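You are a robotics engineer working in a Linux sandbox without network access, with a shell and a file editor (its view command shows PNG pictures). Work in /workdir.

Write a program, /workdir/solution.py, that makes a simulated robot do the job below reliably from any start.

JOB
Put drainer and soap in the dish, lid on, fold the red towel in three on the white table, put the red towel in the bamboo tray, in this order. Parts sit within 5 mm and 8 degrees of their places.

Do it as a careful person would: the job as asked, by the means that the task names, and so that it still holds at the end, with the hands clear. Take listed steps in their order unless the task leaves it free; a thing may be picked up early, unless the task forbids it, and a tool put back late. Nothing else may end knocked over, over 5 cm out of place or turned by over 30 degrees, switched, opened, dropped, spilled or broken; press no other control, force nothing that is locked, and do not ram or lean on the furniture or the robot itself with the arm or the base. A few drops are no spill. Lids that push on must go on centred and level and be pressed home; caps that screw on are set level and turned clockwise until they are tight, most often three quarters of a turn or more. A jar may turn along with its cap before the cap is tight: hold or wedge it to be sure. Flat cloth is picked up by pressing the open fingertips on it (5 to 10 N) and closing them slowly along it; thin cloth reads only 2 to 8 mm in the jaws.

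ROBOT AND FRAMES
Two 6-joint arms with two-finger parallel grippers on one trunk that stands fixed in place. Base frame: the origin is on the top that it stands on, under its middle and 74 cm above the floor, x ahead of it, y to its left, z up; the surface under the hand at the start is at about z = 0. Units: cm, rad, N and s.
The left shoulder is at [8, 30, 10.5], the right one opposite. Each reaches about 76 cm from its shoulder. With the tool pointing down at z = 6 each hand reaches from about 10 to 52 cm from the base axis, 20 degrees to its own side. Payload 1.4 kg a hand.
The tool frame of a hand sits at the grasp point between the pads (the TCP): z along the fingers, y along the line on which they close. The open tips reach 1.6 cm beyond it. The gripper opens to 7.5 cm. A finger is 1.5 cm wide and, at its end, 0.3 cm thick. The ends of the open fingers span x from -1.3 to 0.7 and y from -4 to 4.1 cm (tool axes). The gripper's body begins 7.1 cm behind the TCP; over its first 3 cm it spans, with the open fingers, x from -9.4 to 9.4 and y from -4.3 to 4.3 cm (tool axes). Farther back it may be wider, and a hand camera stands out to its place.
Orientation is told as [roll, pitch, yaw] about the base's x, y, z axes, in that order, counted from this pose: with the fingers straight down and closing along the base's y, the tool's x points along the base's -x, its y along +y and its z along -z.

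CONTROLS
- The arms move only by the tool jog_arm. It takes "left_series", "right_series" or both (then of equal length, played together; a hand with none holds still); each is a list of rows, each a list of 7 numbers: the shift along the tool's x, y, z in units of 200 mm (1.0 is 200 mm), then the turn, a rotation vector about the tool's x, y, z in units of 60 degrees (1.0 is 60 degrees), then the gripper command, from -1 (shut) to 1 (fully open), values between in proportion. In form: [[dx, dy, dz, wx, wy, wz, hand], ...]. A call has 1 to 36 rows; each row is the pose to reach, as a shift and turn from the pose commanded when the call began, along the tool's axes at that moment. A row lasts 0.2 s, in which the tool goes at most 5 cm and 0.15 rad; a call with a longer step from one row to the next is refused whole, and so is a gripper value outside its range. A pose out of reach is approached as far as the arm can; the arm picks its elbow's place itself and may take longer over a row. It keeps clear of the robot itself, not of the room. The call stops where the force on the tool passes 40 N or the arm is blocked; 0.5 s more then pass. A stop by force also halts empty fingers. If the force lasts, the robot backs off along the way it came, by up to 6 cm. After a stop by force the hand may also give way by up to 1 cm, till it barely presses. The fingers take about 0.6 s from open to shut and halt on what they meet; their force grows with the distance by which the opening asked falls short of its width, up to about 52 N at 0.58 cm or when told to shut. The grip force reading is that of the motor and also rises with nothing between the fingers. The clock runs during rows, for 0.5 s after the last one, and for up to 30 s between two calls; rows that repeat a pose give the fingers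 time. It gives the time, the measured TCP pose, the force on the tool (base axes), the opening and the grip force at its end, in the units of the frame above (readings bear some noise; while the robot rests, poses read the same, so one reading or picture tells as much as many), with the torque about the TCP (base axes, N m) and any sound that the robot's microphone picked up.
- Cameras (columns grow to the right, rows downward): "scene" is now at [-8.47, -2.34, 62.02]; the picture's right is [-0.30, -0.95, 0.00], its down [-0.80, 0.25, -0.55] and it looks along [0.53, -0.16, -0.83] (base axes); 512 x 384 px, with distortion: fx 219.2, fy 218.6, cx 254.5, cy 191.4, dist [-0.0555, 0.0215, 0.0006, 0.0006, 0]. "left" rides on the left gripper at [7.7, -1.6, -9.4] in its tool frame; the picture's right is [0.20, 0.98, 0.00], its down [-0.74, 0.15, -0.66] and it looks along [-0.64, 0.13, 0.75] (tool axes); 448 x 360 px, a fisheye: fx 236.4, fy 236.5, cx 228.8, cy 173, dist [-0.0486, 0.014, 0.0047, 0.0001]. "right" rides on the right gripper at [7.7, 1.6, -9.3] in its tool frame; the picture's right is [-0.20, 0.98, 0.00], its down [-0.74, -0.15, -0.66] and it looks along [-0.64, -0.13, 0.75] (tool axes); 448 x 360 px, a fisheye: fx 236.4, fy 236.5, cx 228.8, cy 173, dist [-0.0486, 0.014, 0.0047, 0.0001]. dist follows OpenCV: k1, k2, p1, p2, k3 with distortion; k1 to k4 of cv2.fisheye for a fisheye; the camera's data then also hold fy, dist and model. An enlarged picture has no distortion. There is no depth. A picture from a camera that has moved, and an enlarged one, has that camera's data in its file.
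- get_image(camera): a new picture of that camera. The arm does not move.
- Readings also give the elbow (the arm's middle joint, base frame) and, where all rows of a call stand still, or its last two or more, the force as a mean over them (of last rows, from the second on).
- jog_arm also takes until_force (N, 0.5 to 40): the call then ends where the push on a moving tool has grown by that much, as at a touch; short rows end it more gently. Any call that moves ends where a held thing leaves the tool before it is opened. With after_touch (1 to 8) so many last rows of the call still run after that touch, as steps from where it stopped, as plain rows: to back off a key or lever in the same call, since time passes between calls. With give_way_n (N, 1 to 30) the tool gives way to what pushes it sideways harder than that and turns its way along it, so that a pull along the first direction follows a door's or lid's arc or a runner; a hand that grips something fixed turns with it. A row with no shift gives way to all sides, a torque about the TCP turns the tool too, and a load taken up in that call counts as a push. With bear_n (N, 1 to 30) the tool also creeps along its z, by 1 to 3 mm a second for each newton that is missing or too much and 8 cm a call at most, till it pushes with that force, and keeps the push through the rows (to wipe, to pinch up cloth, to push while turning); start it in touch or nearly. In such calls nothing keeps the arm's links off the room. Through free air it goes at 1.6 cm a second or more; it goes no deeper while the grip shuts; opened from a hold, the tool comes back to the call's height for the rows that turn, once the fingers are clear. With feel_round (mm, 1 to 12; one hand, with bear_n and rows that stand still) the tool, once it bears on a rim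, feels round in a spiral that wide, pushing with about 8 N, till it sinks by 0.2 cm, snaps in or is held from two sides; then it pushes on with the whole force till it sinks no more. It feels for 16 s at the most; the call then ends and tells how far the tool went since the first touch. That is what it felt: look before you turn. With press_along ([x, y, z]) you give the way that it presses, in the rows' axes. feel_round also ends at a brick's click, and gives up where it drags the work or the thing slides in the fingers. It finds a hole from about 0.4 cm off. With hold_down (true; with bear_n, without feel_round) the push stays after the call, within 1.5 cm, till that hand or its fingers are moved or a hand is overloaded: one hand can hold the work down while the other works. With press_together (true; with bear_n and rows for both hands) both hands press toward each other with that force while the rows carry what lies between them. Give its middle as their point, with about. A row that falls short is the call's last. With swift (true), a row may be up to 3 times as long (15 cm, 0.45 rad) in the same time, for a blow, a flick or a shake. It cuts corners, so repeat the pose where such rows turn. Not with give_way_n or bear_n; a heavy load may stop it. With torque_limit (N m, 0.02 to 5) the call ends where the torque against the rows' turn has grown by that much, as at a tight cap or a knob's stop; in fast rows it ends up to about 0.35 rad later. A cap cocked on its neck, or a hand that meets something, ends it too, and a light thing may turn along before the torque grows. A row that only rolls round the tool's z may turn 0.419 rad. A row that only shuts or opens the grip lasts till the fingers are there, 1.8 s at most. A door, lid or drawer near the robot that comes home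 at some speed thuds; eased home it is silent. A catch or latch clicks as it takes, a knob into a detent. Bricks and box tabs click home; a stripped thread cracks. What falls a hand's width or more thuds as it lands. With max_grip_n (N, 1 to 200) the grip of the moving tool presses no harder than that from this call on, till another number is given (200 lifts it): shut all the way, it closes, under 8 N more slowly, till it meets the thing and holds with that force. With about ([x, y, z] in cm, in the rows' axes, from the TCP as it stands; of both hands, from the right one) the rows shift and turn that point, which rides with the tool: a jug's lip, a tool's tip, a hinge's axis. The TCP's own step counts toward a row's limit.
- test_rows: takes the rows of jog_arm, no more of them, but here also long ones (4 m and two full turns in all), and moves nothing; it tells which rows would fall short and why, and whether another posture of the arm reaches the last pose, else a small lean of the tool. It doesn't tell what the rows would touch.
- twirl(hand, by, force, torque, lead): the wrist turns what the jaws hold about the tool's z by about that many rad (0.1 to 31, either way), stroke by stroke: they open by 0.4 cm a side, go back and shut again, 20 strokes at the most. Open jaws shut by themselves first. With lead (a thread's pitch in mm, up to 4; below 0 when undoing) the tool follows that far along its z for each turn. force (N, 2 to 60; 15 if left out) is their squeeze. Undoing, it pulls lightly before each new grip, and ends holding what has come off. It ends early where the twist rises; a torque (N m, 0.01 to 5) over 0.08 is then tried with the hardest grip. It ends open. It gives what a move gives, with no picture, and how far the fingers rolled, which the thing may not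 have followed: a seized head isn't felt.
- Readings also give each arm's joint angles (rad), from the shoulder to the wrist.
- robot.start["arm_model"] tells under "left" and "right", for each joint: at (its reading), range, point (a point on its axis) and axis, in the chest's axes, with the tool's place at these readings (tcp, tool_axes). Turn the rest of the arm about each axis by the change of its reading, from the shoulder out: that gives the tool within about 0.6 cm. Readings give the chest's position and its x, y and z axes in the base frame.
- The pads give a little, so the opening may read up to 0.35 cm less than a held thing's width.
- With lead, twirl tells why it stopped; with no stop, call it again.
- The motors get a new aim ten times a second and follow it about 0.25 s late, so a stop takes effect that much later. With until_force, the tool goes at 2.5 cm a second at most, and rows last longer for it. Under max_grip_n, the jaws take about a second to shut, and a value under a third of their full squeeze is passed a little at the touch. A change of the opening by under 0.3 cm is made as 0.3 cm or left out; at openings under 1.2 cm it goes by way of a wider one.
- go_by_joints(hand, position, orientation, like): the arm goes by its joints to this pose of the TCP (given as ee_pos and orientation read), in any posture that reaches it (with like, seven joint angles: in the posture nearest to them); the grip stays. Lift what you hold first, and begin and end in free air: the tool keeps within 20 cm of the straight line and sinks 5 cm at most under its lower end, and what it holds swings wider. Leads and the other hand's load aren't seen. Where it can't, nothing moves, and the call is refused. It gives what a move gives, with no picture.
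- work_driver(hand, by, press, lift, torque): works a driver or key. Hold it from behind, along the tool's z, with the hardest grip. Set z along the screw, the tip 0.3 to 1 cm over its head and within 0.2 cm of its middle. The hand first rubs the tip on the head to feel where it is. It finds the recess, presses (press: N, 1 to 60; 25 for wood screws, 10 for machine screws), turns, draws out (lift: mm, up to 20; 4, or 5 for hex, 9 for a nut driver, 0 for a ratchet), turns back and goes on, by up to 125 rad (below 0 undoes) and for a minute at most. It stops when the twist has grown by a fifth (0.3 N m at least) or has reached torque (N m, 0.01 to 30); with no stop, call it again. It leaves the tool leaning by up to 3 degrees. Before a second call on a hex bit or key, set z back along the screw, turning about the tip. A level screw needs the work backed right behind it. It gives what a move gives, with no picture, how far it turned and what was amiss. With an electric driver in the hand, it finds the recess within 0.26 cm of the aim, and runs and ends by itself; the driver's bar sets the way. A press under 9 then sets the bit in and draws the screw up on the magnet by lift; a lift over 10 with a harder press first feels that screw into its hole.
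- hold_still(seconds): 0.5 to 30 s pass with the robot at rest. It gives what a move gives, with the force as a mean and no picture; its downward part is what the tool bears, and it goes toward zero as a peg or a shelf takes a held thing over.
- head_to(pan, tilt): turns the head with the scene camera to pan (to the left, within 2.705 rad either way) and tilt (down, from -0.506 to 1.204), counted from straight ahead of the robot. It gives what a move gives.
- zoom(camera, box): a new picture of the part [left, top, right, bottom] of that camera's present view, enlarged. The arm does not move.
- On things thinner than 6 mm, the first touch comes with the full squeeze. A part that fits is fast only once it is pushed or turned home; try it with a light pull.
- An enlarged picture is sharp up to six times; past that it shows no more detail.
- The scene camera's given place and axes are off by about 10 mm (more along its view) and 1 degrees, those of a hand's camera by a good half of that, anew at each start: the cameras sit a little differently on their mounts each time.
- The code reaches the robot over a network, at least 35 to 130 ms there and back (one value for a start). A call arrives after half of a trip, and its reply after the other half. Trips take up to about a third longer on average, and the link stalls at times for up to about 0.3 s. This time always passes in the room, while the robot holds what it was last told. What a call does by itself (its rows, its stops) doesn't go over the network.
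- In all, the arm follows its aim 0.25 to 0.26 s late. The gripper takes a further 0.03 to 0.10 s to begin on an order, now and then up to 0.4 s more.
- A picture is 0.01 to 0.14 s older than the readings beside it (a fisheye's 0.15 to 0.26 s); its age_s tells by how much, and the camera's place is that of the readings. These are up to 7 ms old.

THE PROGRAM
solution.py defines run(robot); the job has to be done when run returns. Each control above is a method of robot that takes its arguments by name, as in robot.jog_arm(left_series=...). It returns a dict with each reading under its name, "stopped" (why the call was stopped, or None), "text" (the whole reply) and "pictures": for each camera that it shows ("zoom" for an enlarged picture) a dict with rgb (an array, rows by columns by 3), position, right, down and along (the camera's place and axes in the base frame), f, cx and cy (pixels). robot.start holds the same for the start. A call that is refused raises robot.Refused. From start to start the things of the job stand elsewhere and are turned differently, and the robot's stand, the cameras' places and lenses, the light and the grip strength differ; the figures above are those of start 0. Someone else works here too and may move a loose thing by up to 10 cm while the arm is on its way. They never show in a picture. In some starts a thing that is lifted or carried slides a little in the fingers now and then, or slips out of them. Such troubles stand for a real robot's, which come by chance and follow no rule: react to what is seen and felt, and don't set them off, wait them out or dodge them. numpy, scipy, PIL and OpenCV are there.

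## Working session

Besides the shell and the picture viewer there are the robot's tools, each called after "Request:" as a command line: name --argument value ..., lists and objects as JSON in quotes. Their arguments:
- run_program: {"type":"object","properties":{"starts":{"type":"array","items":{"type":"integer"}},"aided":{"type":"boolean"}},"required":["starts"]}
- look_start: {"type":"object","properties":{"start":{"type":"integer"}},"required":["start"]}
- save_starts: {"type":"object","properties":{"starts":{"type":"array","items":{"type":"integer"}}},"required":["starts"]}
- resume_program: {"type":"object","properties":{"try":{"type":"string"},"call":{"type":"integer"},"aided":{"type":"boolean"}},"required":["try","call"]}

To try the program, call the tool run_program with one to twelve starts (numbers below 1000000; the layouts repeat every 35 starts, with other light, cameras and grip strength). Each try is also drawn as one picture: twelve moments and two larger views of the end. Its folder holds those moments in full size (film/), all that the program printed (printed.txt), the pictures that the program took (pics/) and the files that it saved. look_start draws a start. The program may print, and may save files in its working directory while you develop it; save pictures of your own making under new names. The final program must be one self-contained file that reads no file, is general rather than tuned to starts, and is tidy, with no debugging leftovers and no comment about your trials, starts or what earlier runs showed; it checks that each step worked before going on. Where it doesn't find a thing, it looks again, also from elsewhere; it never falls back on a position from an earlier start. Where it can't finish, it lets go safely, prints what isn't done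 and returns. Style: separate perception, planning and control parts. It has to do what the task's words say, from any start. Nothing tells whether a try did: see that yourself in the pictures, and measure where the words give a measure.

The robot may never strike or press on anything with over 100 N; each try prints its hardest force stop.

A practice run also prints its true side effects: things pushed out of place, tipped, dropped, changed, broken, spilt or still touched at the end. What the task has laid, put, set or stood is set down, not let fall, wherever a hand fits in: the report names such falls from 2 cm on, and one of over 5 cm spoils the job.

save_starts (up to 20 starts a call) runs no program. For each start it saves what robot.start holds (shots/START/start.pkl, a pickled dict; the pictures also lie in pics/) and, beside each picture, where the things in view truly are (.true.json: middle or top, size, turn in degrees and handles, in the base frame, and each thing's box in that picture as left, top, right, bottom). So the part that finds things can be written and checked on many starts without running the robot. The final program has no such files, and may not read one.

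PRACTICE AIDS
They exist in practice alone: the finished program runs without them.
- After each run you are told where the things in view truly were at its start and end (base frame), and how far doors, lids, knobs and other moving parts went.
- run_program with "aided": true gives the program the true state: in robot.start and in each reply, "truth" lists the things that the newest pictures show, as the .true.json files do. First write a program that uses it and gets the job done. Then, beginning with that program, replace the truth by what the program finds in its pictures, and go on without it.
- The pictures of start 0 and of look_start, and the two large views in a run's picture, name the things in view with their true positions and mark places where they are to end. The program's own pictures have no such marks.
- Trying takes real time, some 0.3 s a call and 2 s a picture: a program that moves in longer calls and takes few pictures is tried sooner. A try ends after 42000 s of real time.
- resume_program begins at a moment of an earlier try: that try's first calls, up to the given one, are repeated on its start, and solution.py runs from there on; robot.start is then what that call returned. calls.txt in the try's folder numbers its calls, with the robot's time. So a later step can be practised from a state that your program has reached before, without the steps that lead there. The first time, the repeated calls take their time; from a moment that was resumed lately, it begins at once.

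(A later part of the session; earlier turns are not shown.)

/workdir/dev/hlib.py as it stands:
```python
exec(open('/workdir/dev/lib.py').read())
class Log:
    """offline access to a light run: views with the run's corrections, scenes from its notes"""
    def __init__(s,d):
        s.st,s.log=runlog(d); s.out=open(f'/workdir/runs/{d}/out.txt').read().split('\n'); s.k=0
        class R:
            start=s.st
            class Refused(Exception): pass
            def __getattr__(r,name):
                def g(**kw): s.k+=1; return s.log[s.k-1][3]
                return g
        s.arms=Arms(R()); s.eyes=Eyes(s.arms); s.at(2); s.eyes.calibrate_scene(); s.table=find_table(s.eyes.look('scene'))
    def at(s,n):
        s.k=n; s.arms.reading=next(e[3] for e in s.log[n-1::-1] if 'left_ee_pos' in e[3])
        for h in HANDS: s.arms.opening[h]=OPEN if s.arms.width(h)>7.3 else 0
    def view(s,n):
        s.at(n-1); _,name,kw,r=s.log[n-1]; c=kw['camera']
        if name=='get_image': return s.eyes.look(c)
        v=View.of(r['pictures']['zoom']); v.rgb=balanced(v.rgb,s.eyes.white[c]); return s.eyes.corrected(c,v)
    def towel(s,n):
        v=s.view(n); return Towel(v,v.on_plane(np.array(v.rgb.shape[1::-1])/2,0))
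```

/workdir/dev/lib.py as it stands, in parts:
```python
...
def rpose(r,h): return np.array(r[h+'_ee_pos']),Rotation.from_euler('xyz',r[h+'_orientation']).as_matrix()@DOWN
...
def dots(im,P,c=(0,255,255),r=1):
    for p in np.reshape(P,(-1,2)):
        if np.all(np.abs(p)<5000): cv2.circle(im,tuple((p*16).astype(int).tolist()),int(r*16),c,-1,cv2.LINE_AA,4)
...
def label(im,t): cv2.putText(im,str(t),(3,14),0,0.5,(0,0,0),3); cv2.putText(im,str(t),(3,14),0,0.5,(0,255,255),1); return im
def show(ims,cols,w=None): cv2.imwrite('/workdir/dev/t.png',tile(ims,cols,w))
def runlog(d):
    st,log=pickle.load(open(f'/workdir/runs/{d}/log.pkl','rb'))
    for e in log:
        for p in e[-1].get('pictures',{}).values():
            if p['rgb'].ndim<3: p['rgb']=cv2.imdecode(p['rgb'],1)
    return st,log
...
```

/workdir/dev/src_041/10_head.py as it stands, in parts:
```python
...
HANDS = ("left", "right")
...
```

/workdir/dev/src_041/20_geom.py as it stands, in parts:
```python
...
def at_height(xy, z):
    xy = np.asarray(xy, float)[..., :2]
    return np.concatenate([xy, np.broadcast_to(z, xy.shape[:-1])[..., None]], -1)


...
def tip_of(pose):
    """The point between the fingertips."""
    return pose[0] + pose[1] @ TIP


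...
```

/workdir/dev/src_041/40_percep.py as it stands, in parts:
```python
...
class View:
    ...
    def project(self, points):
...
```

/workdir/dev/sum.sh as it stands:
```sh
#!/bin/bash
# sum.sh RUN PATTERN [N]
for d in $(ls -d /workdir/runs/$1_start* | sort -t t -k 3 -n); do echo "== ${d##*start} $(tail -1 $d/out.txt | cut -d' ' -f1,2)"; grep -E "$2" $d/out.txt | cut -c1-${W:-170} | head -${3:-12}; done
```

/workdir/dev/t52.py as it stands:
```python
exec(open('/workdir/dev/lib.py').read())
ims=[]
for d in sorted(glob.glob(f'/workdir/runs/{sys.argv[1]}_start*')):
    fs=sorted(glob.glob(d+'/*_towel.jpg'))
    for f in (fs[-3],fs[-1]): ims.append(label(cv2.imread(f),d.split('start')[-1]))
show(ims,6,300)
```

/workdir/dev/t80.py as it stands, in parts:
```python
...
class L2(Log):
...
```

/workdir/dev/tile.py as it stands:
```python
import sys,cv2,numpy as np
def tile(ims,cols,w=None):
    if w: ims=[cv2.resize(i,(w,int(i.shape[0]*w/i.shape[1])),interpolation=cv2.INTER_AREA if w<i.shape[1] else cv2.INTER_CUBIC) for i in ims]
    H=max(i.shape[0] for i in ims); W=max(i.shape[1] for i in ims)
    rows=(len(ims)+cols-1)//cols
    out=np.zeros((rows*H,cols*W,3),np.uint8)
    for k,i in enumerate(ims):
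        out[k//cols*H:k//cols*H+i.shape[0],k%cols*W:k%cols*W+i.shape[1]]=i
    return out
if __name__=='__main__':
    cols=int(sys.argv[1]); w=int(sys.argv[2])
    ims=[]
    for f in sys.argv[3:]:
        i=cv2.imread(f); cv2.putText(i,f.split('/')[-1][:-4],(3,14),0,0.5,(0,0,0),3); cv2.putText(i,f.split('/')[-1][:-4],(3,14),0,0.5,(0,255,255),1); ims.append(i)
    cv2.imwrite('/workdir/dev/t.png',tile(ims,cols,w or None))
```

View /workdir/dev/t2.png

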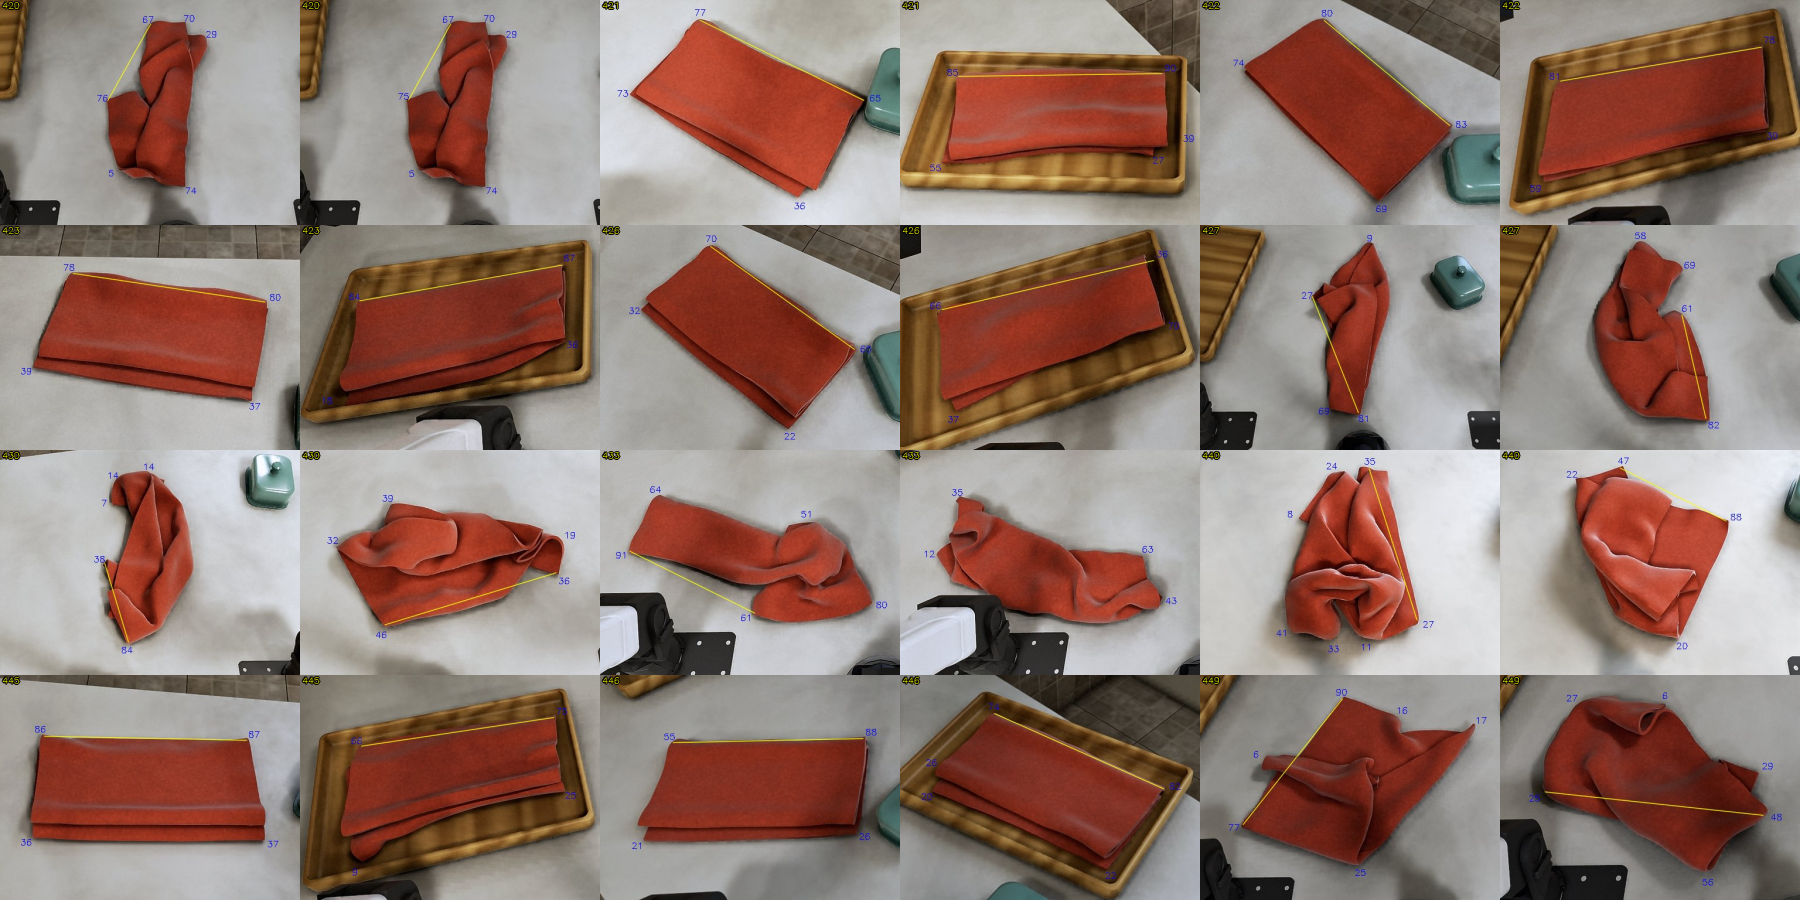

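View /workdir/dev/t.png

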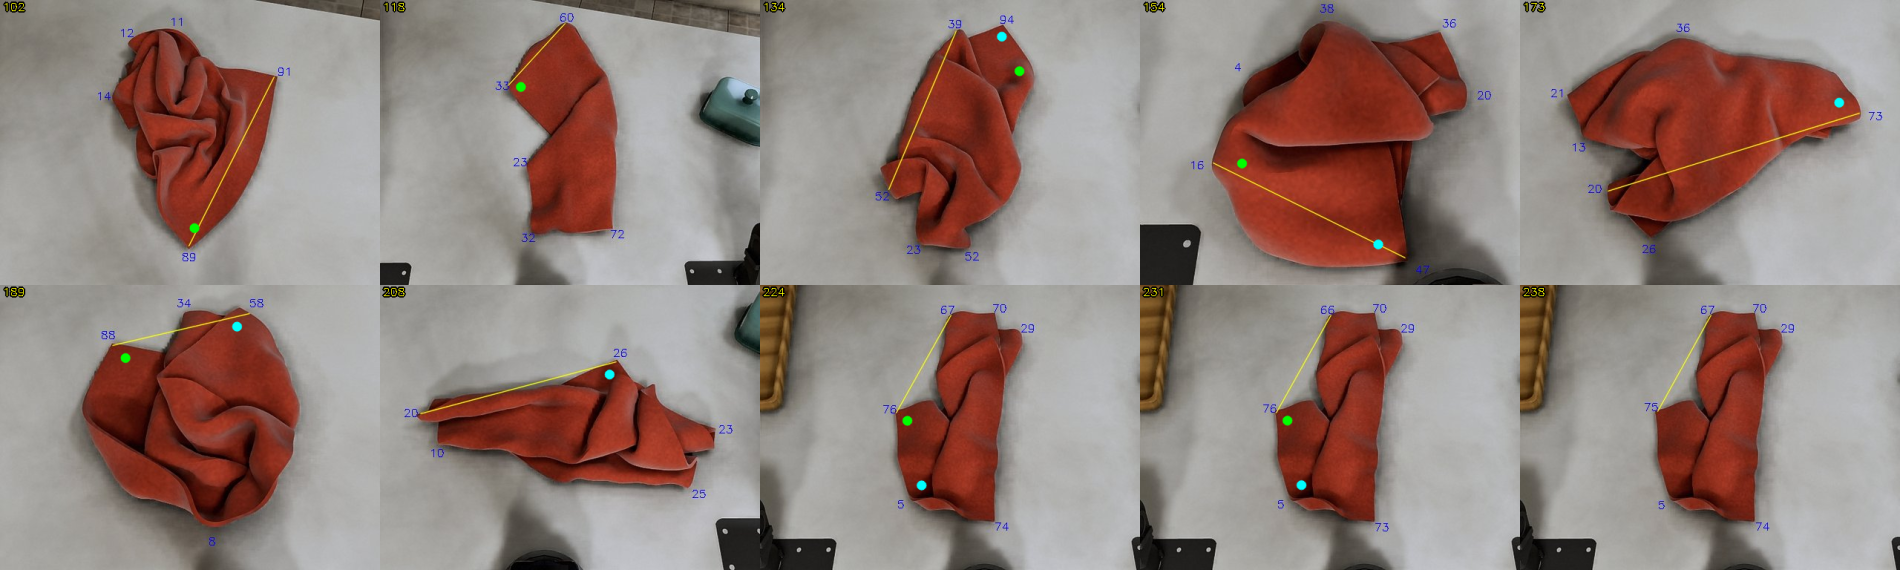

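```bash
cd /workdir/dev; python3 t52.py 041; cp t.png t2.png; python3 t78.py 042; cat t78.py; bash sum.sh 042 'lifted|missed' 60 | tail -80
```

```text
exec(open('hlib.py').read())
ims=[]
for d in sorted(glob.glob('/workdir/runs/'+sys.argv[1]+'_start*')):
    out=open(d+'/out.txt').read().split('\n'); st,log=runlog(os.path.basename(d))
    n=int([l for l in out if ' missed ' in l][-1].split()[0])
    for e in log[n-2:n]:
        if e[1]=='get_image':
            c=e[2]['camera']; W=[x[3][c+'_width'] for x in log[n-3:n+4] if x[1]=='jog_arm' and x[3][c+'_width']<3]
            ims.append(label(np.ascontiguousarray(e[3]['pictures'][c]['rgb'][20:280,50:400,::-1]),f'{d[-3:]} {c[0]} '+' '.join('%.2f'%w for w in W)))
show(ims,6,300)
197 279s/878 missed []
198 281s/888 lifted {left:0.67,right:0.42}
217 326s/1051 missed []
218 327s/1059 lifted {left:0.42,right:0.42}
236 374s/1226 missed []
237 376s/1234 lifted {left:0.45,right:0.45}
255 425s/1419 missed []
256 426s/1428 lifted {left:0.28,right:0.45}
== 440 277 462s/1626
118 106s/241 missed []
119 108s/247 lifted {left:0.40}
136 150s/418 missed []
137 151s/429 lifted {left:0.65,right:0.47}
155 196s/604 missed []
156 197s/614 lifted {left:0.00,right:0.43}
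160 202s/634 missed []
161 204s/641 lifted {left:0.00}
165 209s/665 missed []
166 210s/671 lifted {left:0.00}
194 265s/796 missed []
195 267s/808 lifted {left:0.43,right:0.47}
214 316s/1016 missed []
215 318s/1027 lifted {left:0.29,right:0.58}
231 359s/1211 missed []
232 360s/1219 lifted {right:0.86}
249 400s/1361 missed []
250 401s/1372 lifted {left:0.68,right:0.40}
266 439s/1521 missed []
267 440s/1528 lifted {left:0.43}
== 445 336 558s/1911
138 138s/362 missed []
139 139s/373 lifted {left:0.48,right:0.62}
170 207s/599 missed []
171 209s/611 lifted {left:0.25,right:1.08}
188 249s/801 missed []
189 250s/808 lifted {right:0.41}
205 284s/920 missed []
206 285s/928 lifted {left:0.37}
223 324s/1055 missed []
224 326s/1064 lifted {left:0.71,right:0.57}
241 370s/1236 missed []
242 371s/1242 lifted {right:0.37}
260 410s/1369 missed []
261 412s/1376 lifted {left:0.35,right:0.53}
280 461s/1554 missed []
281 463s/1562 lifted {left:0.37,right:0.53}
325 538s/1798 missed []
326 539s/1810 lifted {left:1.08,right:1.15}
== 446 240 377s/1249
110 109s/306 missed []
111 110s/314 lifted {left:0.55}
126 143s/429 missed []
127 144s/436 lifted {left:0.36}
144 182s/566 missed []
145 184s/576 lifted {left:0.40,right:0.25}
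163 229s/726 missed []
164 231s/737 lifted {left:0.38,right:0.36}
182 279s/895 missed []
183 280s/903 lifted {left:0.38,right:0.36}
229 357s/1147 missed []
230 358s/1161 lifted {left:0.80,right:0.82}
== 449 289 506s/1805
128 117s/303 missed []
129 119s/314 lifted {left:0.62,right:0.22}
151 175s/589 missed []
152 177s/600 lifted {left:0.78,right:0.41}
169 226s/798 missed []
170 228s/806 lifted {left:0.46}
185 261s/919 missed []
186 262s/927 lifted {left:0.51}
203 303s/1063 missed []
204 305s/1070 lifted {left:0.46,right:0.35}
220 346s/1205 missed []
221 348s/1211 lifted {left:0.43}
239 388s/1335 missed []
240 390s/1344 lifted {left:0.51,right:0.49}
258 434s/1503 missed []
259 435s/1515 lifted {left:0.46,right:0.89}
277 477s/1678 missed []
278 479s/1690 lifted {left:0.73,right:0.38}
```

View /workdir/dev/t2.png

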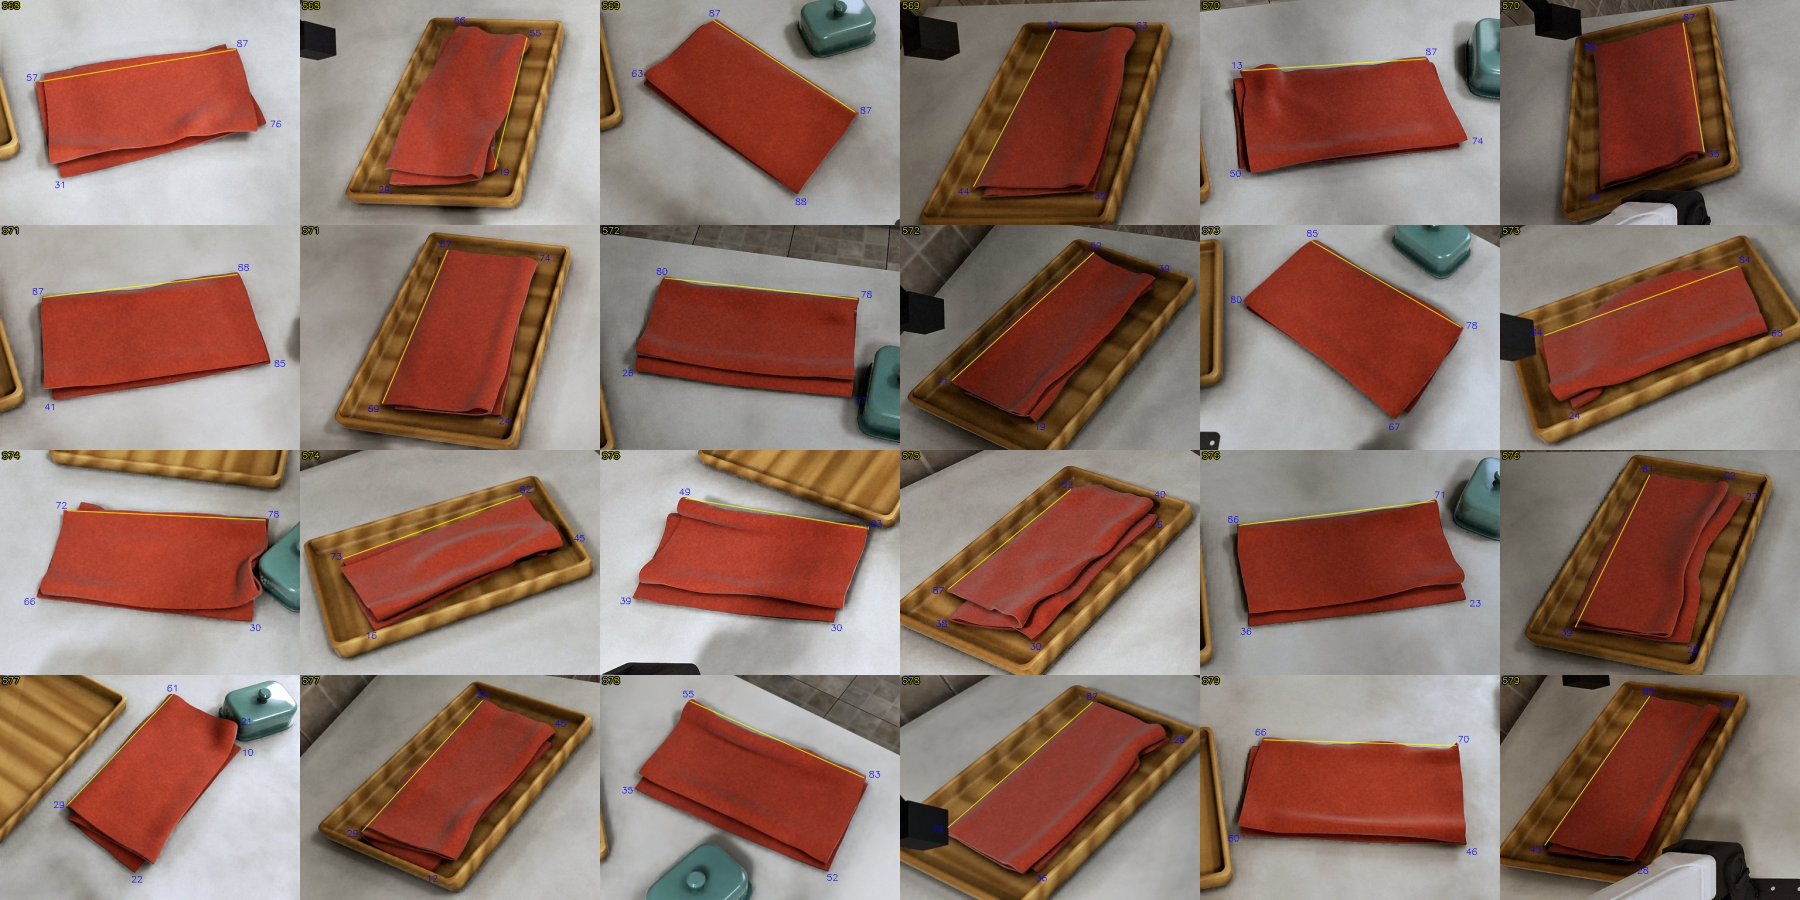

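View /workdir/dev/t.png

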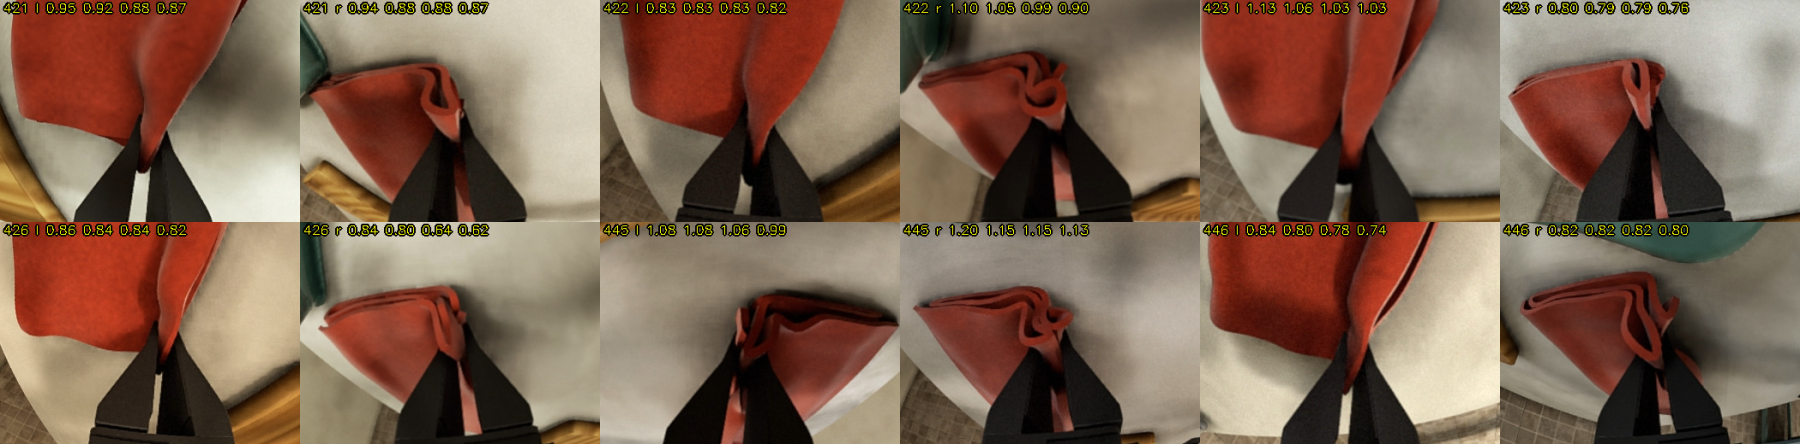

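```bash
cd /workdir/dev; for s in 423 445 446; do echo == $s; tail -22 ../runs/042_start$s/out.txt | cut -c1-200; done; cat hlib.py lib.py spy.py exp/light.py
```

```text
== 423
341 518s/1711 slide left [-18.05,-0.06,3.15] 0.10 [37.33,53.41,1.44] [28.33,41.41,0.18]
343 524s/1720 rim at -0.90
346 527s/1725 rim 0.78 [-18.0,0.49,3.14]
350 536s/1745 slid [0.16,-0.13,-0.28] [-0.0,-0.0,-0.01] 0.79 [4.40,3.00,1.60]
357 543s/1755 found tray 1.10 [28.18,41.95,-0.0]
358 543s/1756 found lid 1.10 [31.05,-18.75,0.0]
360 543s/1757 towel [[45.17,4.22],1.39,30.38,19.59] 566.09 1 True
360 543s/1757 T look [[33.3,-8.8,0.3],[38.6,20.3,0.4],[55.4,15.9,0.6],[50.6,-11.4,0.3]] 0.36 3.80
360 543s/1758 stow -11.50 2.22 [28.18,41.95,3.32] [0.20,0.28]
360 543s/1758 pinch left [40.04,16.86] 0.20 0.01
361 549s/1764 pinch right [35.86,-5.75] 0.28 1.38
364 553s/1769 aimed left [0.15,-0.03] 0.94
365 553s/1770 aimed right [-0.2,0.29] 0.87
367 558s/1789 coax left 1.13 [-8.70,1.40,2.40]
369 559s/1798 pressed {left:[[2.19,-0.45,0.4],[-0.70,1.00,6.80]],right:[[1.84,-0.68,0.8],[-3.70,-2.80,5.70]]}
372 561s/1817 missed []
373 563s/1828 lifted {left:1.06,right:0.79}
380 582s/1903 found tray 1.10 [28.18,41.95,-0.0]
381 582s/1903 found lid 1.10 [31.05,-18.75,0.0]
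383 582s/1905 towel [[27.31,43.02],1.81,31.57,19.10] 552.53 1 True
383 582s/1905 T look [[25.3,26.3,0.9],[14.9,53.8,1.0],[31.9,58.3,1.9],[39.7,29.8,1.0]] 0.39 3.80
383 582s/1905 STOWED after 10
== 445
298 496s/1704 stow -11.50 3.51 [30.54,30.66,3.36] [0.22,0.28]
298 496s/1704 slide left [-0.1,-12.05,3.15] 0.00 [39.54,36.66,4.62] [30.54,30.66,3.36]
300 502s/1709 rim at 0.00
303 506s/1715 rim 0.78 [-0.05,-12.28,3.05]
304 512s/1729 slid [0.0,-0.03,-0.39] [0.01,-0.0,0.01] 0.78 [9.30,-0.50,-1.00]
311 520s/1739 found tray 1.09 [30.57,30.65,0.0]
312 520s/1739 found lid 0.97 [41.12,-33.19,0.0]
314 520s/1741 towel [[41.84,-7.06],1.56,31.01,18.21] 537.41 1 True
314 520s/1741 T look [[49.4,7.6,0.4],[50.0,-21.4,0.6],[34.7,-21.8,0.3],[34.8,7.9,0.3]] 0.37 2.70
314 520s/1743 stow -11.50 0.35 [30.57,30.65,3.41] [0.22,0.28]
314 520s/1743 pinch left [35.35,4.53] 0.22 0.08
315 526s/1748 pinch right [35.03,-18.47] 0.28 0.28
318 531s/1754 aimed left [0.25,-0.0] 0.86
319 531s/1754 aimed right [0.16,0.75] 0.94
322 536s/1775 pressed {left:[[2.08,0.04,0.97],[-0.90,0.00,6.70]],right:[[2.07,-0.25,0.94],[-0.50,0.90,7.30]]}
325 538s/1798 missed []
326 539s/1810 lifted {left:1.08,right:1.15}
333 558s/1908 found tray 1.09 [30.58,30.65,0.0]
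334 558s/1909 found lid 0.97 [41.13,-33.18,0.0]
336 558s/1911 towel [[31.12,30.75],1.83,31.38,20.73] 502.03 1 False
336 558s/1911 T look [[36.6,46.2,0.9],[42.6,17.3,1.2],[30.3,14.8,0.9],[17.7,39.7,1.0]] 0.35 4.40
336 558s/1911 STOWED after 10
== 446
200 314s/1050 stow -11.50 6.48 [52.29,3.88,2.58] [0.20,0.36]
200 314s/1050 slide left [18.05,8.68,3.0] 0.50 [70.29,51.88,3.83] [52.29,3.88,2.58]
202 320s/1056 rim at -0.10
205 324s/1060 rim 0.80 [18.17,8.63,2.99]
208 332s/1079 slid [-0.19,-0.02,-0.62] [0.01,0.01,-0.01] 0.78 [-1.10,1.00,-3.00]
215 339s/1090 found tray 1.09 [52.53,4.21,-0.0]
216 339s/1090 found lid 1.08 [27.32,7.33,0.0]
218 339s/1092 towel [[31.71,32.1],1.58,31.62,17.89] 531.44 0 True
218 339s/1092 T look [[22.8,45.6,0.5],[23.6,16.3,0.9],[40.3,17.0,0.3],[40.4,46.1,0.6]] 0.37 2.60
218 339s/1094 stow -11.50 1.90 [52.53,4.21,2.63] [0.20,0.36]
218 339s/1094 pinch left [25.09,43.53] 0.20 0.09
219 345s/1100 pinch right [25.33,20.53] 0.36 1.85
222 350s/1107 aimed left [-0.55,-0.26] 0.80
223 350s/1108 aimed right [0.45,0.0] 0.88
226 355s/1128 pressed {left:[[1.9,-0.11,0.49],[-2.80,-0.80,5.00]],right:[[2.26,0.04,1.24],[0.70,3.20,8.10]]}
229 357s/1147 missed []
230 358s/1161 lifted {left:0.80,right:0.82}
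237 377s/1247 found tray 1.08 [52.53,4.2,-0.0]
238 377s/1248 found lid 1.06 [27.31,7.35,0.0]
240 377s/1249 towel [[53.57,3.66],1.04,31.66,19.09] 556.12 1 True
240 377s/1249 T look [[51.4,19.7,0.9],[37.4,-4.8,0.9],[51.6,-13.6,0.9],[67.7,11.2,1.0]] 0.38 3.10
240 377s/1249 STOWED after 6
exec(open('/workdir/dev/lib.py').read())
class Log:
    """offline access to a light run: views with the run's corrections, scenes from its notes"""
    def __init__(s,d):
        s.st,s.log=runlog(d); s.out=open(f'/workdir/runs/{d}/out.txt').read().split('\n'); s.k=0
        class R:
            start=s.st
            class Refused(Exception): pass
            def __getattr__(r,name):
                def g(**kw): s.k+=1; return s.log[s.k-1][3]
                return g
        s.arms=Arms(R()); s.eyes=Eyes(s.arms); s.at(2); s.eyes.calibrate_scene(); s.table=find_table(s.eyes.look('scene'))
    def at(s,n):
        s.k=n; s.arms.reading=next(e[3] for e in s.log[n-1::-1] if 'left_ee_pos' in e[3])
        for h in HANDS: s.arms.opening[h]=OPEN if s.arms.width(h)>7.3 else 0
    def view(s,n):
        s.at(n-1); _,name,kw,r=s.log[n-1]; c=kw['camera']
        if name=='get_image': return s.eyes.look(c)
        v=View.of(r['pictures']['zoom']); v.rgb=balanced(v.rgb,s.eyes.white[c]); return s.eyes.corrected(c,v)
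    def towel(s,n):
        v=s.view(n); return Towel(v,v.on_plane(np.array(v.rgb.shape[1::-1])/2,0))
import glob,pickle,json,sys,os
sys.path.insert(0,'/workdir/dev')
for _f in sorted(glob.glob('/workdir/dev/'+os.environ.get('SRC','src')+'/*.py')): exec(compile(open(_f).read(),_f,'exec'))
from tile import tile
np.set_printoptions(precision=2,suppress=True,linewidth=170)
def note(*a): pass
def shot(n):
    s=pickle.load(open(f'/workdir/shots/{n}/start.pkl','rb')); s['truth']=json.load(open(f'/workdir/shots/{n}/pics/000_scene.true.json'))['things']; return s
def rpose(r,h): return np.array(r[h+'_ee_pos']),Rotation.from_euler('xyz',r[h+'_orientation']).as_matrix()@DOWN
def bgr(v): return np.ascontiguousarray(v.rgb[...,::-1])
def dots(im,P,c=(0,255,255),r=1):
    for p in np.reshape(P,(-1,2)):
        if np.all(np.abs(p)<5000): cv2.circle(im,tuple((p*16).astype(int).tolist()),int(r*16),c,-1,cv2.LINE_AA,4)
def poly(im,P,c=(0,255,255),closed=True): cv2.polylines(im,[(np.clip(P,-3000,3000)*16).astype(np.int32)],closed,c,1,cv2.LINE_AA,4)
def label(im,t): cv2.putText(im,str(t),(3,14),0,0.5,(0,0,0),3); cv2.putText(im,str(t),(3,14),0,0.5,(0,255,255),1); return im
def show(ims,cols,w=None): cv2.imwrite('/workdir/dev/t.png',tile(ims,cols,w))
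def runlog(d):
    st,log=pickle.load(open(f'/workdir/runs/{d}/log.pkl','rb'))
    for e in log:
        for p in e[-1].get('pictures',{}).values():
            if p['rgb'].ndim<3: p['rgb']=cv2.imdecode(p['rgb'],1)
    return st,log
def u8(v): return np.ascontiguousarray((np.clip(v.rgb,0,1)*255).astype(np.uint8)[...,::-1])
def find(T,key): return next((t for t in T if key in t['name'] and 'inside' not in t['name']),None)
def keep_fit(*a): pass
def truth_error(s): return None
import os, pickle, time
class Spy:
    """dev only: logs every call."""
    def __init__(s, robot):
        s._r = robot; s.start = robot.start; s.Refused = robot.Refused; s.log = []; s.last = robot.start; s.t0 = time.time(); s.t = robot.start['time']
        s.out = open('out.txt', 'w'); s.truths = {t['name']: t for t in robot.start.get('truth', [])}
        global SPY; SPY = s
    def __getattr__(s, name):
        f = getattr(s._r, name)
        def g(**kw):
            r = f(**kw); s.last = r; s.t = r.get('time', s.t)
            for t in r.get('truth', []): s.truths[t['name']] = t
            s.log.append((len(s.log) + 1, name, kw, {**r, 'pictures': {c: {**p, 'rgb': cv2.imencode('.jpg', p['rgb'], [cv2.IMWRITE_JPEG_QUALITY, 93, cv2.IMWRITE_JPEG_SAMPLING_FACTOR, cv2.IMWRITE_JPEG_SAMPLING_FACTOR_444])[1]} for c, p in r.get('pictures', {}).items()}}))
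            odd = [l for l in r['text'].split('\n') if 'out of reach' in l]
            if r.get('stopped') or odd: note('!', name, (r.get('stopped') or '')[:110], odd or '')
            return r
        return g
    def save(s): pickle.dump((s.start, s.log), open('log.pkl', 'wb'))
    def truth(s, key): return next((t for n, t in s.truths.items() if key in n), None)
SPY = None
def _fmt(a):
    if isinstance(a, np.ndarray): return str(np.round(a, 2).tolist()).replace(' ', '')
    if isinstance(a, (float, np.floating)): return '%.2f' % a
    if isinstance(a, dict): return '{' + ','.join(f'{k}:{_fmt(v)}' for k, v in a.items()) + '}'
    if isinstance(a, (list, tuple)): return '[' + ','.join(_fmt(v) for v in a) + ']'
    return str(a)
def note(*a):
    if SPY is None: print(*map(_fmt, a)); return
    print(len(SPY.log), '%.0fs/%.0f' % (SPY.t, time.time() - SPY.t0), *map(_fmt, a), file=SPY.out, flush=True)
def start_number(): return int(os.getcwd().split('start')[-1].split('_')[0])
def guarded(f):
    def run(robot):
        import traceback
        robot = Spy(robot)
        try: f(robot)
        except Exception as e: note('CRASH' if not isinstance(e, Failed) else 'FAILED', traceback.format_exc()[-700:])
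        finally: robot.save()
    return run
def keep_fit(view, shape, pose, hidden):
    im = np.ascontiguousarray((np.clip(view.rgb, 0, 1) * 255).astype(np.uint8)[..., ::-1]); hid = view.hidden | hidden
    im[hid] = im[hid] * 0.7 + np.array([60, 0, 0]); im = cv2.resize(im, None, fx=1.5, fy=1.5, interpolation=cv2.INTER_CUBIC)
    for p in view.project(placed(outline(view, shape, pose), pose)) * 1.5 + 0.25:
        if np.all(np.abs(p) < 3000): cv2.circle(im, tuple((p * 16).astype(int).tolist()), 16, (0, 0, 255), -1, cv2.LINE_AA, 4)
    cv2.imwrite(f'{len(SPY.log):03d}_{shape.name}.jpg', im, [cv2.IMWRITE_JPEG_QUALITY, 80])
def true_thing(shape):
    key = {'soap': 'soap bar'}.get(shape.name, shape.name)
    return next((t for n, t in SPY.truths.items() if key in n and 'inside' not in n and 'goal' not in n), None)
def truth_error(shape):
    t, d = true_thing(shape), true_thing(DISH)
    if t is None or d is None: return None
    e = (np.array(t['centre']) - d['centre']) @ turn_about(2, np.radians(d['yaw']))
    return [*e[:2], t['centre'][2] - shape.height / 2, wrap(t['yaw'] - d['yaw'], 180), t['tilt']]
def _u8(view): return np.ascontiguousarray((np.clip(view.rgb, 0, 1) * 255).astype(np.uint8)[..., ::-1])
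def _save(tag, im): cv2.imwrite(f'{len(SPY.log):03d}_{tag}.jpg', im, [cv2.IMWRITE_JPEG_QUALITY, 85])
def towel_truth(tag):
    t = SPY.truth('towel')
    if t: note('T', tag, np.round(t['own_corners'], 1), t['lies_open'], t['top_z'])
def keep_towel(view, towel):
    im = _u8(view)
    for c in towel.corners:
        p = view.project(at_height(c.tip - 1.5 * direction(c.inward), 0.3)).astype(int); cv2.putText(im, '%d' % (c.quality * 100), (int(p[0]) - 8, int(p[1]) + 4), 0, 0.5, (255, 0, 0), 1)
    for e in towel.likely_edges(towel.corners)[:1]: cv2.polylines(im, [view.project(at_height([c.tip for c in e], 0.3)).astype(np.int32)], False, (0, 255, 255), 1, cv2.LINE_AA)
    _save('towel', im); note('towel', towel.box(), towel.area, len(towel.open_edges()), towel.is_stack()); towel_truth('look')
def keep_hands(eyes, hands, tag):
    for h in hands: _save(f'{tag}_{h}', _u8(eyes.look(h)))
def keep_scene(eyes, site, tag):
    if not hasattr(keep_scene, 'whole'): keep_scene.whole = eyes.look('scene')
    P = [at_height(at_site(site, a, b), 0) for a in (-15, 15) for b in (-18, 18)] + [eyes.arms.pose(h)[0] for h in HANDS if eyes.arms.opening[h] < 1]
    _save(tag, _u8(eyes.enlarge('scene', keep_scene.whole, np.array(P)))); towel_truth(tag)

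def keep_hands(*a): pass
def keep_scene(*a): pass
def keep_fit(*a): pass
class suppress:
    def __init__(s, k): s.k = k
    def __enter__(s): pass
    def __exit__(s, t, e, tb):
        if t and issubclass(t, s.k): note('failed', e); return True
run = guarded(run)
```

```bash
cd /workdir/dev; cat > t84.py <<'E'
exec(open('hlib.py').read())
ims=[]
for d in sys.argv[1:]:
    out=open(f'/workdir/runs/{d}/out.txt').read().split('\n'); st,log=runlog(d)
    n=int([l for l in out if ' lifted ' in l][-1].split()[0])
    print(d)
    for e in log[n-1:n+6]:
        r=e[3]
        if 'left_ee_pos' in r: print(e[0],e[1],'%.1f'%r['time'],*[(tip_of(rpose(r,h)).round(1),rpose(r,h)[1][:,2].round(2),rpose(r,h)[1][:,1].round(2),r[h+'_width']) for h in HANDS],list(r.get('pictures',{})))
    f=sorted(glob.glob(f'/workdir/runs/{d}/*_towel.jpg'))
    ims+=[label(cv2.imread(x),d) for x in f[-2:]]
show(ims,4,450)
E
python3 t84.py 042_start445 042_start423 042_start446 042_start421 | sed 's/array//g'; ls ../runs/042_start445/film
```

```text
042_start445
326 jog_arm 539.4 (([35.8,  4.5,  3.1]), ([ 0.19, -0.1 , -0.98]), ([ 0.98, -0.04,  0.2 ]), 1.08) (([ 35.4, -17.7,   3.4]), ([ 0.19,  0.2 , -0.96]), ([-0.98,  0.  , -0.19]), 1.15) []
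327 jog_arm 545.1 (([34.3, 43.1, 19.7]), ([ 0.23, -0.04, -0.97]), ([0.95, 0.23, 0.22]), 1.06) (([40.1, 22.4, 19.9]), ([ 0.76,  0.44, -0.47]), ([-0.47, -0.12, -0.88]), 1.15) []
328 jog_arm 548.1 (([24.5, 40.4,  4.1]), ([ 0.16, -0.06, -0.99]), ([0.96, 0.25, 0.13]), 0.99) (([30.7, 19.6,  4.5]), ([ 0.3,  0.3, -0.9]), ([-0.89, -0.25, -0.38]), 1.13) []
329 jog_arm 550.7 (([20.6, 40.1, 10.7]), ([ 0.15, -0.06, -0.99]), ([0.96, 0.27, 0.13]), 6.05) (([26.4, 16.6, 10.3]), ([ 0.27,  0.26, -0.93]), ([-0.91, -0.25, -0.33]), 6.05) []
330 jog_arm 554.3 (([20.6, 40.1, 10.7]), ([ 0.15, -0.06, -0.99]), ([0.96, 0.27, 0.13]), 6.05) (([ 30. , -30.1,  42.9]), ([ 0.97,  0.  , -0.24]), ([-0.  ,  1.  , -0.01]), 7.5) []
331 jog_arm 557.8 (([30.3, 30.3, 42.4]), ([ 0.97,  0.  , -0.26]), ([-0.,  1.,  0.]), 7.5) (([ 30.1, -30.2,  42.7]), ([ 0.97, -0.  , -0.24]), ([ 0.  ,  1.  , -0.01]), 7.5) []
042_start423
373 jog_arm 562.9 (([40.1, 16.5,  3.4]), ([ 0.18, -0.05, -0.98]), ([-0.97,  0.18, -0.19]), 1.06) (([35.7, -5.7,  3.1]), ([ 0.22,  0.14, -0.97]), ([-0.97,  0.17, -0.19]), 0.79) []
374 jog_arm 568.6 (([32.6, 53.5, 19.4]), ([ 0.33,  0.02, -0.94]), ([-0.93, -0.17, -0.33]), 1.03) (([36.5, 32.6, 19.4]), ([ 0.78,  0.59, -0.22]), ([-0.3 ,  0.03, -0.95]), 0.79) []
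375 jog_arm 572.0 (([22.7, 51.5,  3.7]), ([ 0.12, -0.02, -0.99]), ([-0.98, -0.18, -0.12]), 1.03) (([27.2, 30.9,  5.2]), ([ 0.28,  0.61, -0.74]), ([-0.86, -0.18, -0.47]), 0.76) []
376 jog_arm 574.5 (([19.2, 51.6, 10.6]), ([ 0.13,  0.01, -0.99]), ([-0.97, -0.18, -0.13]), 6.02) (([23.3, 26.5,  9.8]), ([ 0.25,  0.57, -0.78]), ([-0.88, -0.21, -0.43]), 6.01) []
377 jog_arm 578.5 (([19.2, 51.7, 10.8]), ([ 0.13,  0.02, -0.99]), ([-0.97, -0.18, -0.13]), 6.02) (([ 30.2, -29.6,  43.7]), ([ 0.98,  0.01, -0.21]), ([-0.01,  1.  , -0.01]), 7.5) []
378 jog_arm 582.2 (([30. , 30. , 42.5]), ([ 0.97, -0.01, -0.24]), ([ 0.  ,  1.  , -0.02]), 7.5) (([ 30.2, -29.6,  43.7]), ([ 0.98,  0.01, -0.21]), ([-0.01,  1.  , -0.01]), 7.5) []
042_start446
230 jog_arm 358.4 (([24.5, 42.8,  3.5]), ([ 0.19, -0.02, -0.98]), ([-0.98, -0.02, -0.19]), 0.8) (([26.1, 20.6,  4.7]), ([ 0.2 ,  0.31, -0.93]), ([-0.98, -0.  , -0.21]), 0.82) []
231 jog_arm 365.4 (([63.6, 10.6, 19.3]), ([ 0.63, -0.36, -0.69]), ([-0.61,  0.33, -0.72]), 0.78) (([52.7, -9. , 19.6]), ([ 0.59, -0.01, -0.8 ]), ([-0.74,  0.39, -0.55]), 0.82) []
232 jog_arm 368.6 (([55.6, 15.3,  4.1]), ([ 0.23, -0.13, -0.97]), ([-0.84,  0.47, -0.26]), 0.74) (([44.4, -3.7,  3.8]), ([ 0.26,  0.2 , -0.95]), ([-0.86,  0.48, -0.14]), 0.8) []
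233 jog_arm 370.9 (([51.3, 17.7, 10.7]), ([ 0.2 , -0.12, -0.97]), ([-0.85,  0.48, -0.23]), 6.04) (([40.2, -3.1, 10.5]), ([ 0.24,  0.2 , -0.95]), ([-0.87,  0.49, -0.11]), 5.95) []
234 jog_arm 373.9 (([29.9, 30.2, 43.1]), ([ 0.97,  0.01, -0.23]), ([-0.01,  1.  , -0.  ]), 7.5) (([40.2, -3.1, 10.4]), ([ 0.24,  0.2 , -0.95]), ([-0.87,  0.49, -0.12]), 5.95) []
235 jog_arm 376.8 (([29.9, 30.1, 43.1]), ([ 0.97,  0.01, -0.23]), ([-0.01,  1.  , -0.  ]), 7.5) (([ 30. , -30.2,  42.9]), ([ 0.97, -0.01, -0.23]), ([ 0.  ,  1.  , -0.01]), 7.45) []
042_start421
252 jog_arm 400.6 (([30. , 20.1,  3.5]), ([ 0.09, -0.2 , -0.98]), ([-0.84,  0.51, -0.18]), 0.92) (([16.9,  1.9,  3.5]), ([ 0.23, -0.01, -0.97]), ([-0.83,  0.51, -0.2 ]), 0.88) []
253 jog_arm 407.8 (([67. , 24. , 18.6]), ([ 0.7 , -0.15, -0.7 ]), ([-0.7 ,  0.04, -0.71]), 0.88) (([66.2,  1.9, 19.3]), ([ 0.96,  0.05, -0.27]), ([-0.27,  0.  , -0.96]), 0.88) []
254 jog_arm 411.0 (([57.6, 24.7,  4.4]), ([ 0.14, -0.12, -0.98]), ([-0.99,  0.05, -0.15]), 0.87) (([56.3,  2.5,  4.6]), ([ 0.59,  0.08, -0.81]), ([-0.81,  0.05, -0.59]), 0.87) []
255 jog_arm 413.6 (([53.9, 25.3, 11.4]), ([ 0.13, -0.11, -0.98]), ([-0.99,  0.05, -0.14]), 5.97) (([50.3,  2.1,  9.8]), ([ 0.54,  0.06, -0.84]), ([-0.84,  0.03, -0.54]), 5.97) []
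256 jog_arm 417.4 (([30.1, 30. , 43. ]), ([ 0.97, -0.  , -0.24]), ([-0.  ,  1.  , -0.01]), 7.46) (([50.3,  2.1,  9.8]), ([ 0.54,  0.06, -0.84]), ([-0.84,  0.03, -0.54]), 5.97) []
257 jog_arm 420.6 (([29.9, 30. , 43.1]), ([ 0.97,  0.  , -0.24]), ([-0.  ,  1.  , -0.01]), 7.46) (([ 29.8, -29.8,  43.2]), ([ 0.97, -0.  , -0.23]), ([-0.  ,  1.  , -0.01]), 7.46) []
00_0s.png
01_42s.png
02_69s.png
03_121s.png
04_200s.png
05_264s.png
06_305s.png
07_356s.png
08_436s.png
09_520s.png
10_548s.png
11_559s.png
```

View /workdir/dev/t.png

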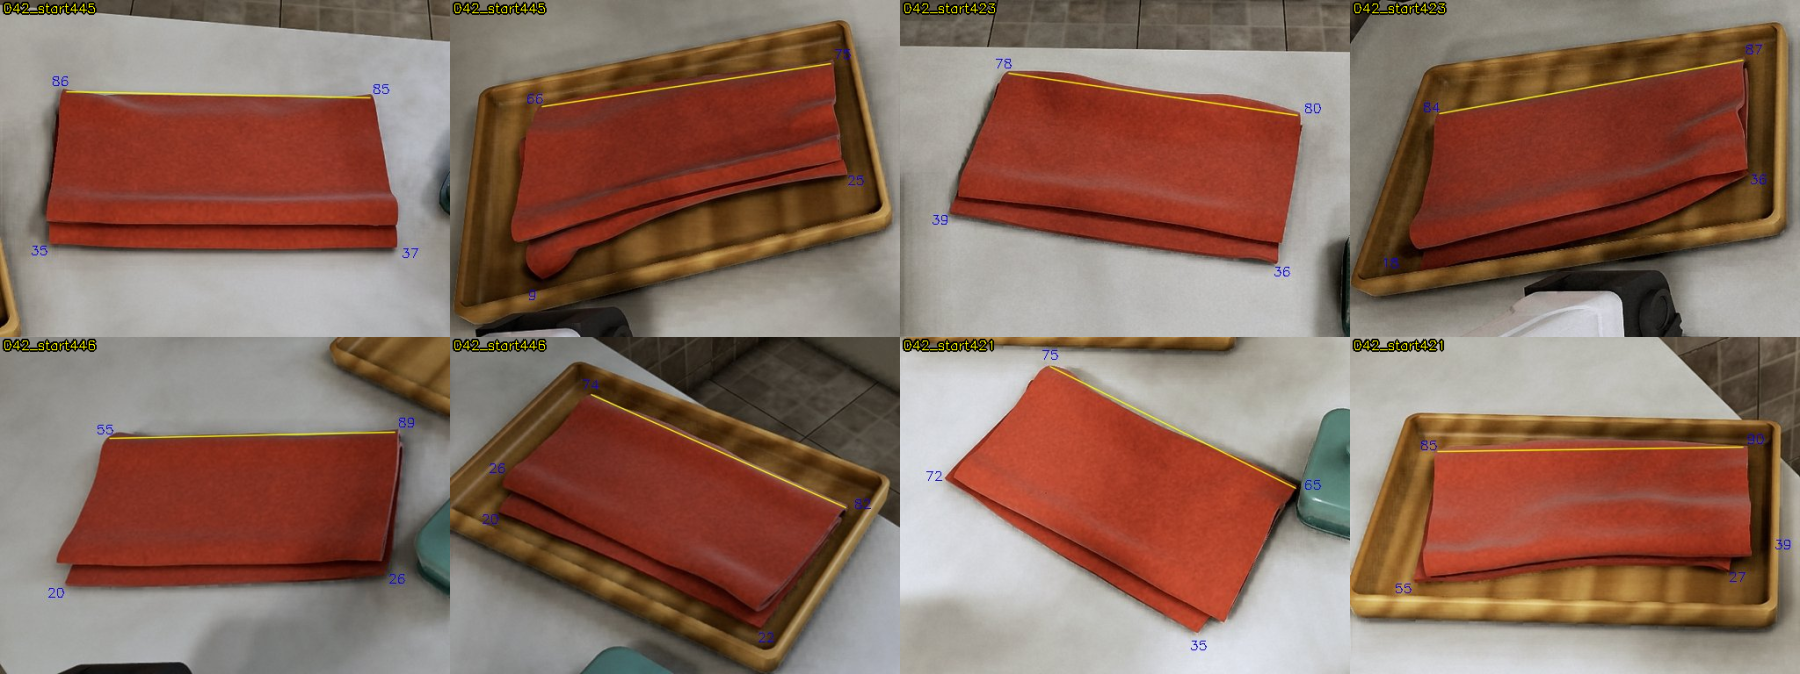

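```bash
cd /workdir/dev; cat > t85.py <<'E'
exec(open('t80.py').read().split("if __name__")[0])
ims=[]
for d in sys.argv[1:]:
    L=L2(d); row=[]
    for l in L.out:
        if ' towel [' in l:
            n=int(l.split()[0]); v=L.view(n); row.append(label(cv2.imread(f'/workdir/runs/{d}/{n:03d}_towel.jpg'),f'{d[-3:]} {n}'))
        if ' T look ' in l:
            C=np.array(ast.literal_eval(l.split()[4]))
            for k,p in enumerate(v.project(C)): cv2.circle(row[-1],tuple(p.astype(int).tolist()),9,[(255,255,255),(0,0,0)][k//2],2)
        if ' pinch ' in l:
            dots(row[-1],v.project(at_height(ast.literal_eval(l.split()[4]),0.5)),(0,255,0) if 'left' in l else (255,255,0),6)
    ims+=(row+[np.zeros_like(row[0])]*8)[1:9]
show(ims,8,240)
E
python3 t85.py 042_start427 042_start430 042_start433 042_start440 042_start449 042_start445; python3 - <<'E'
import json
for t in json.load(open('/workdir/shots/0/pics/000_scene.true.json'))['things']: print(t)
E
```

```text
{'name': 'teal soap dish', 'centre': [36.2, -34.8, 0.7], 'size': [12.4, 9.2, 1.3], 'yaw': 57.0, 'tilt': 0, 'foot_top_z': [0.0, 1.3], 'box': [283, 157, 317, 180]}
{'name': 'slatted soap drainer', 'centre': [46.4, -19.6, 0.7], 'size': [8.4, 5.2, 1.3], 'yaw': 160.0, 'tilt': 0, 'foot_top_z': [0.0, 1.3], 'box': [246, 149, 260, 166]}
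{'name': 'purple soap bar', 'centre': [35.4, -11.2, 1.0], 'size': [6.2, 4.0, 1.9], 'yaw': -110.0, 'tilt': 0, 'foot_top_z': [0.0, 1.9], 'box': [231, 179, 249, 191]}
{'name': 'teal china lid', 'centre': [18.6, -16.9, 3.2], 'size': [11.4, 8.2, 6.3], 'yaw': -149.0, 'tilt': 0, 'foot_top_z': [0.0, 6.3], 'box': [253, 201, 294, 241]}
{'name': 'red towel', 'centre': [43.0, 4.0, 1.8], 'corners': [[26.3, 5.7, 1.8], [22.4, 2.6, 0.5], [48.8, -9.4, 0.3], [56.0, 10.4, 0.3]], 'top_z': 5.8, 'own_corners': [[56.0, 10.4, 0.3], [40.1, 10.7, 0.3], [22.4, 2.6, 0.5], [48.8, -9.4, 0.3]], 'lies_open': 0.33, 'box': [168, 152, 227, 229]}
{'name': 'white table', 'top': [31.8, 7.7, 0.0], 'size': [138.0, 70.0], 'yaw': 76.0}
{'name': 'bamboo tray inside', 'top': [47.2, 46.7, 0.6], 'size': [23.0, 35.0], 'yaw': 97.0}
{'name': 'bamboo tray', 'centre': [47.2, 46.7, 1.4], 'size': [25.0, 37.0, 2.8], 'yaw': 97.0, 'tilt': 0, 'foot_top_z': [0.0, 2.8], 'box': [15, 156, 112, 267]}
```

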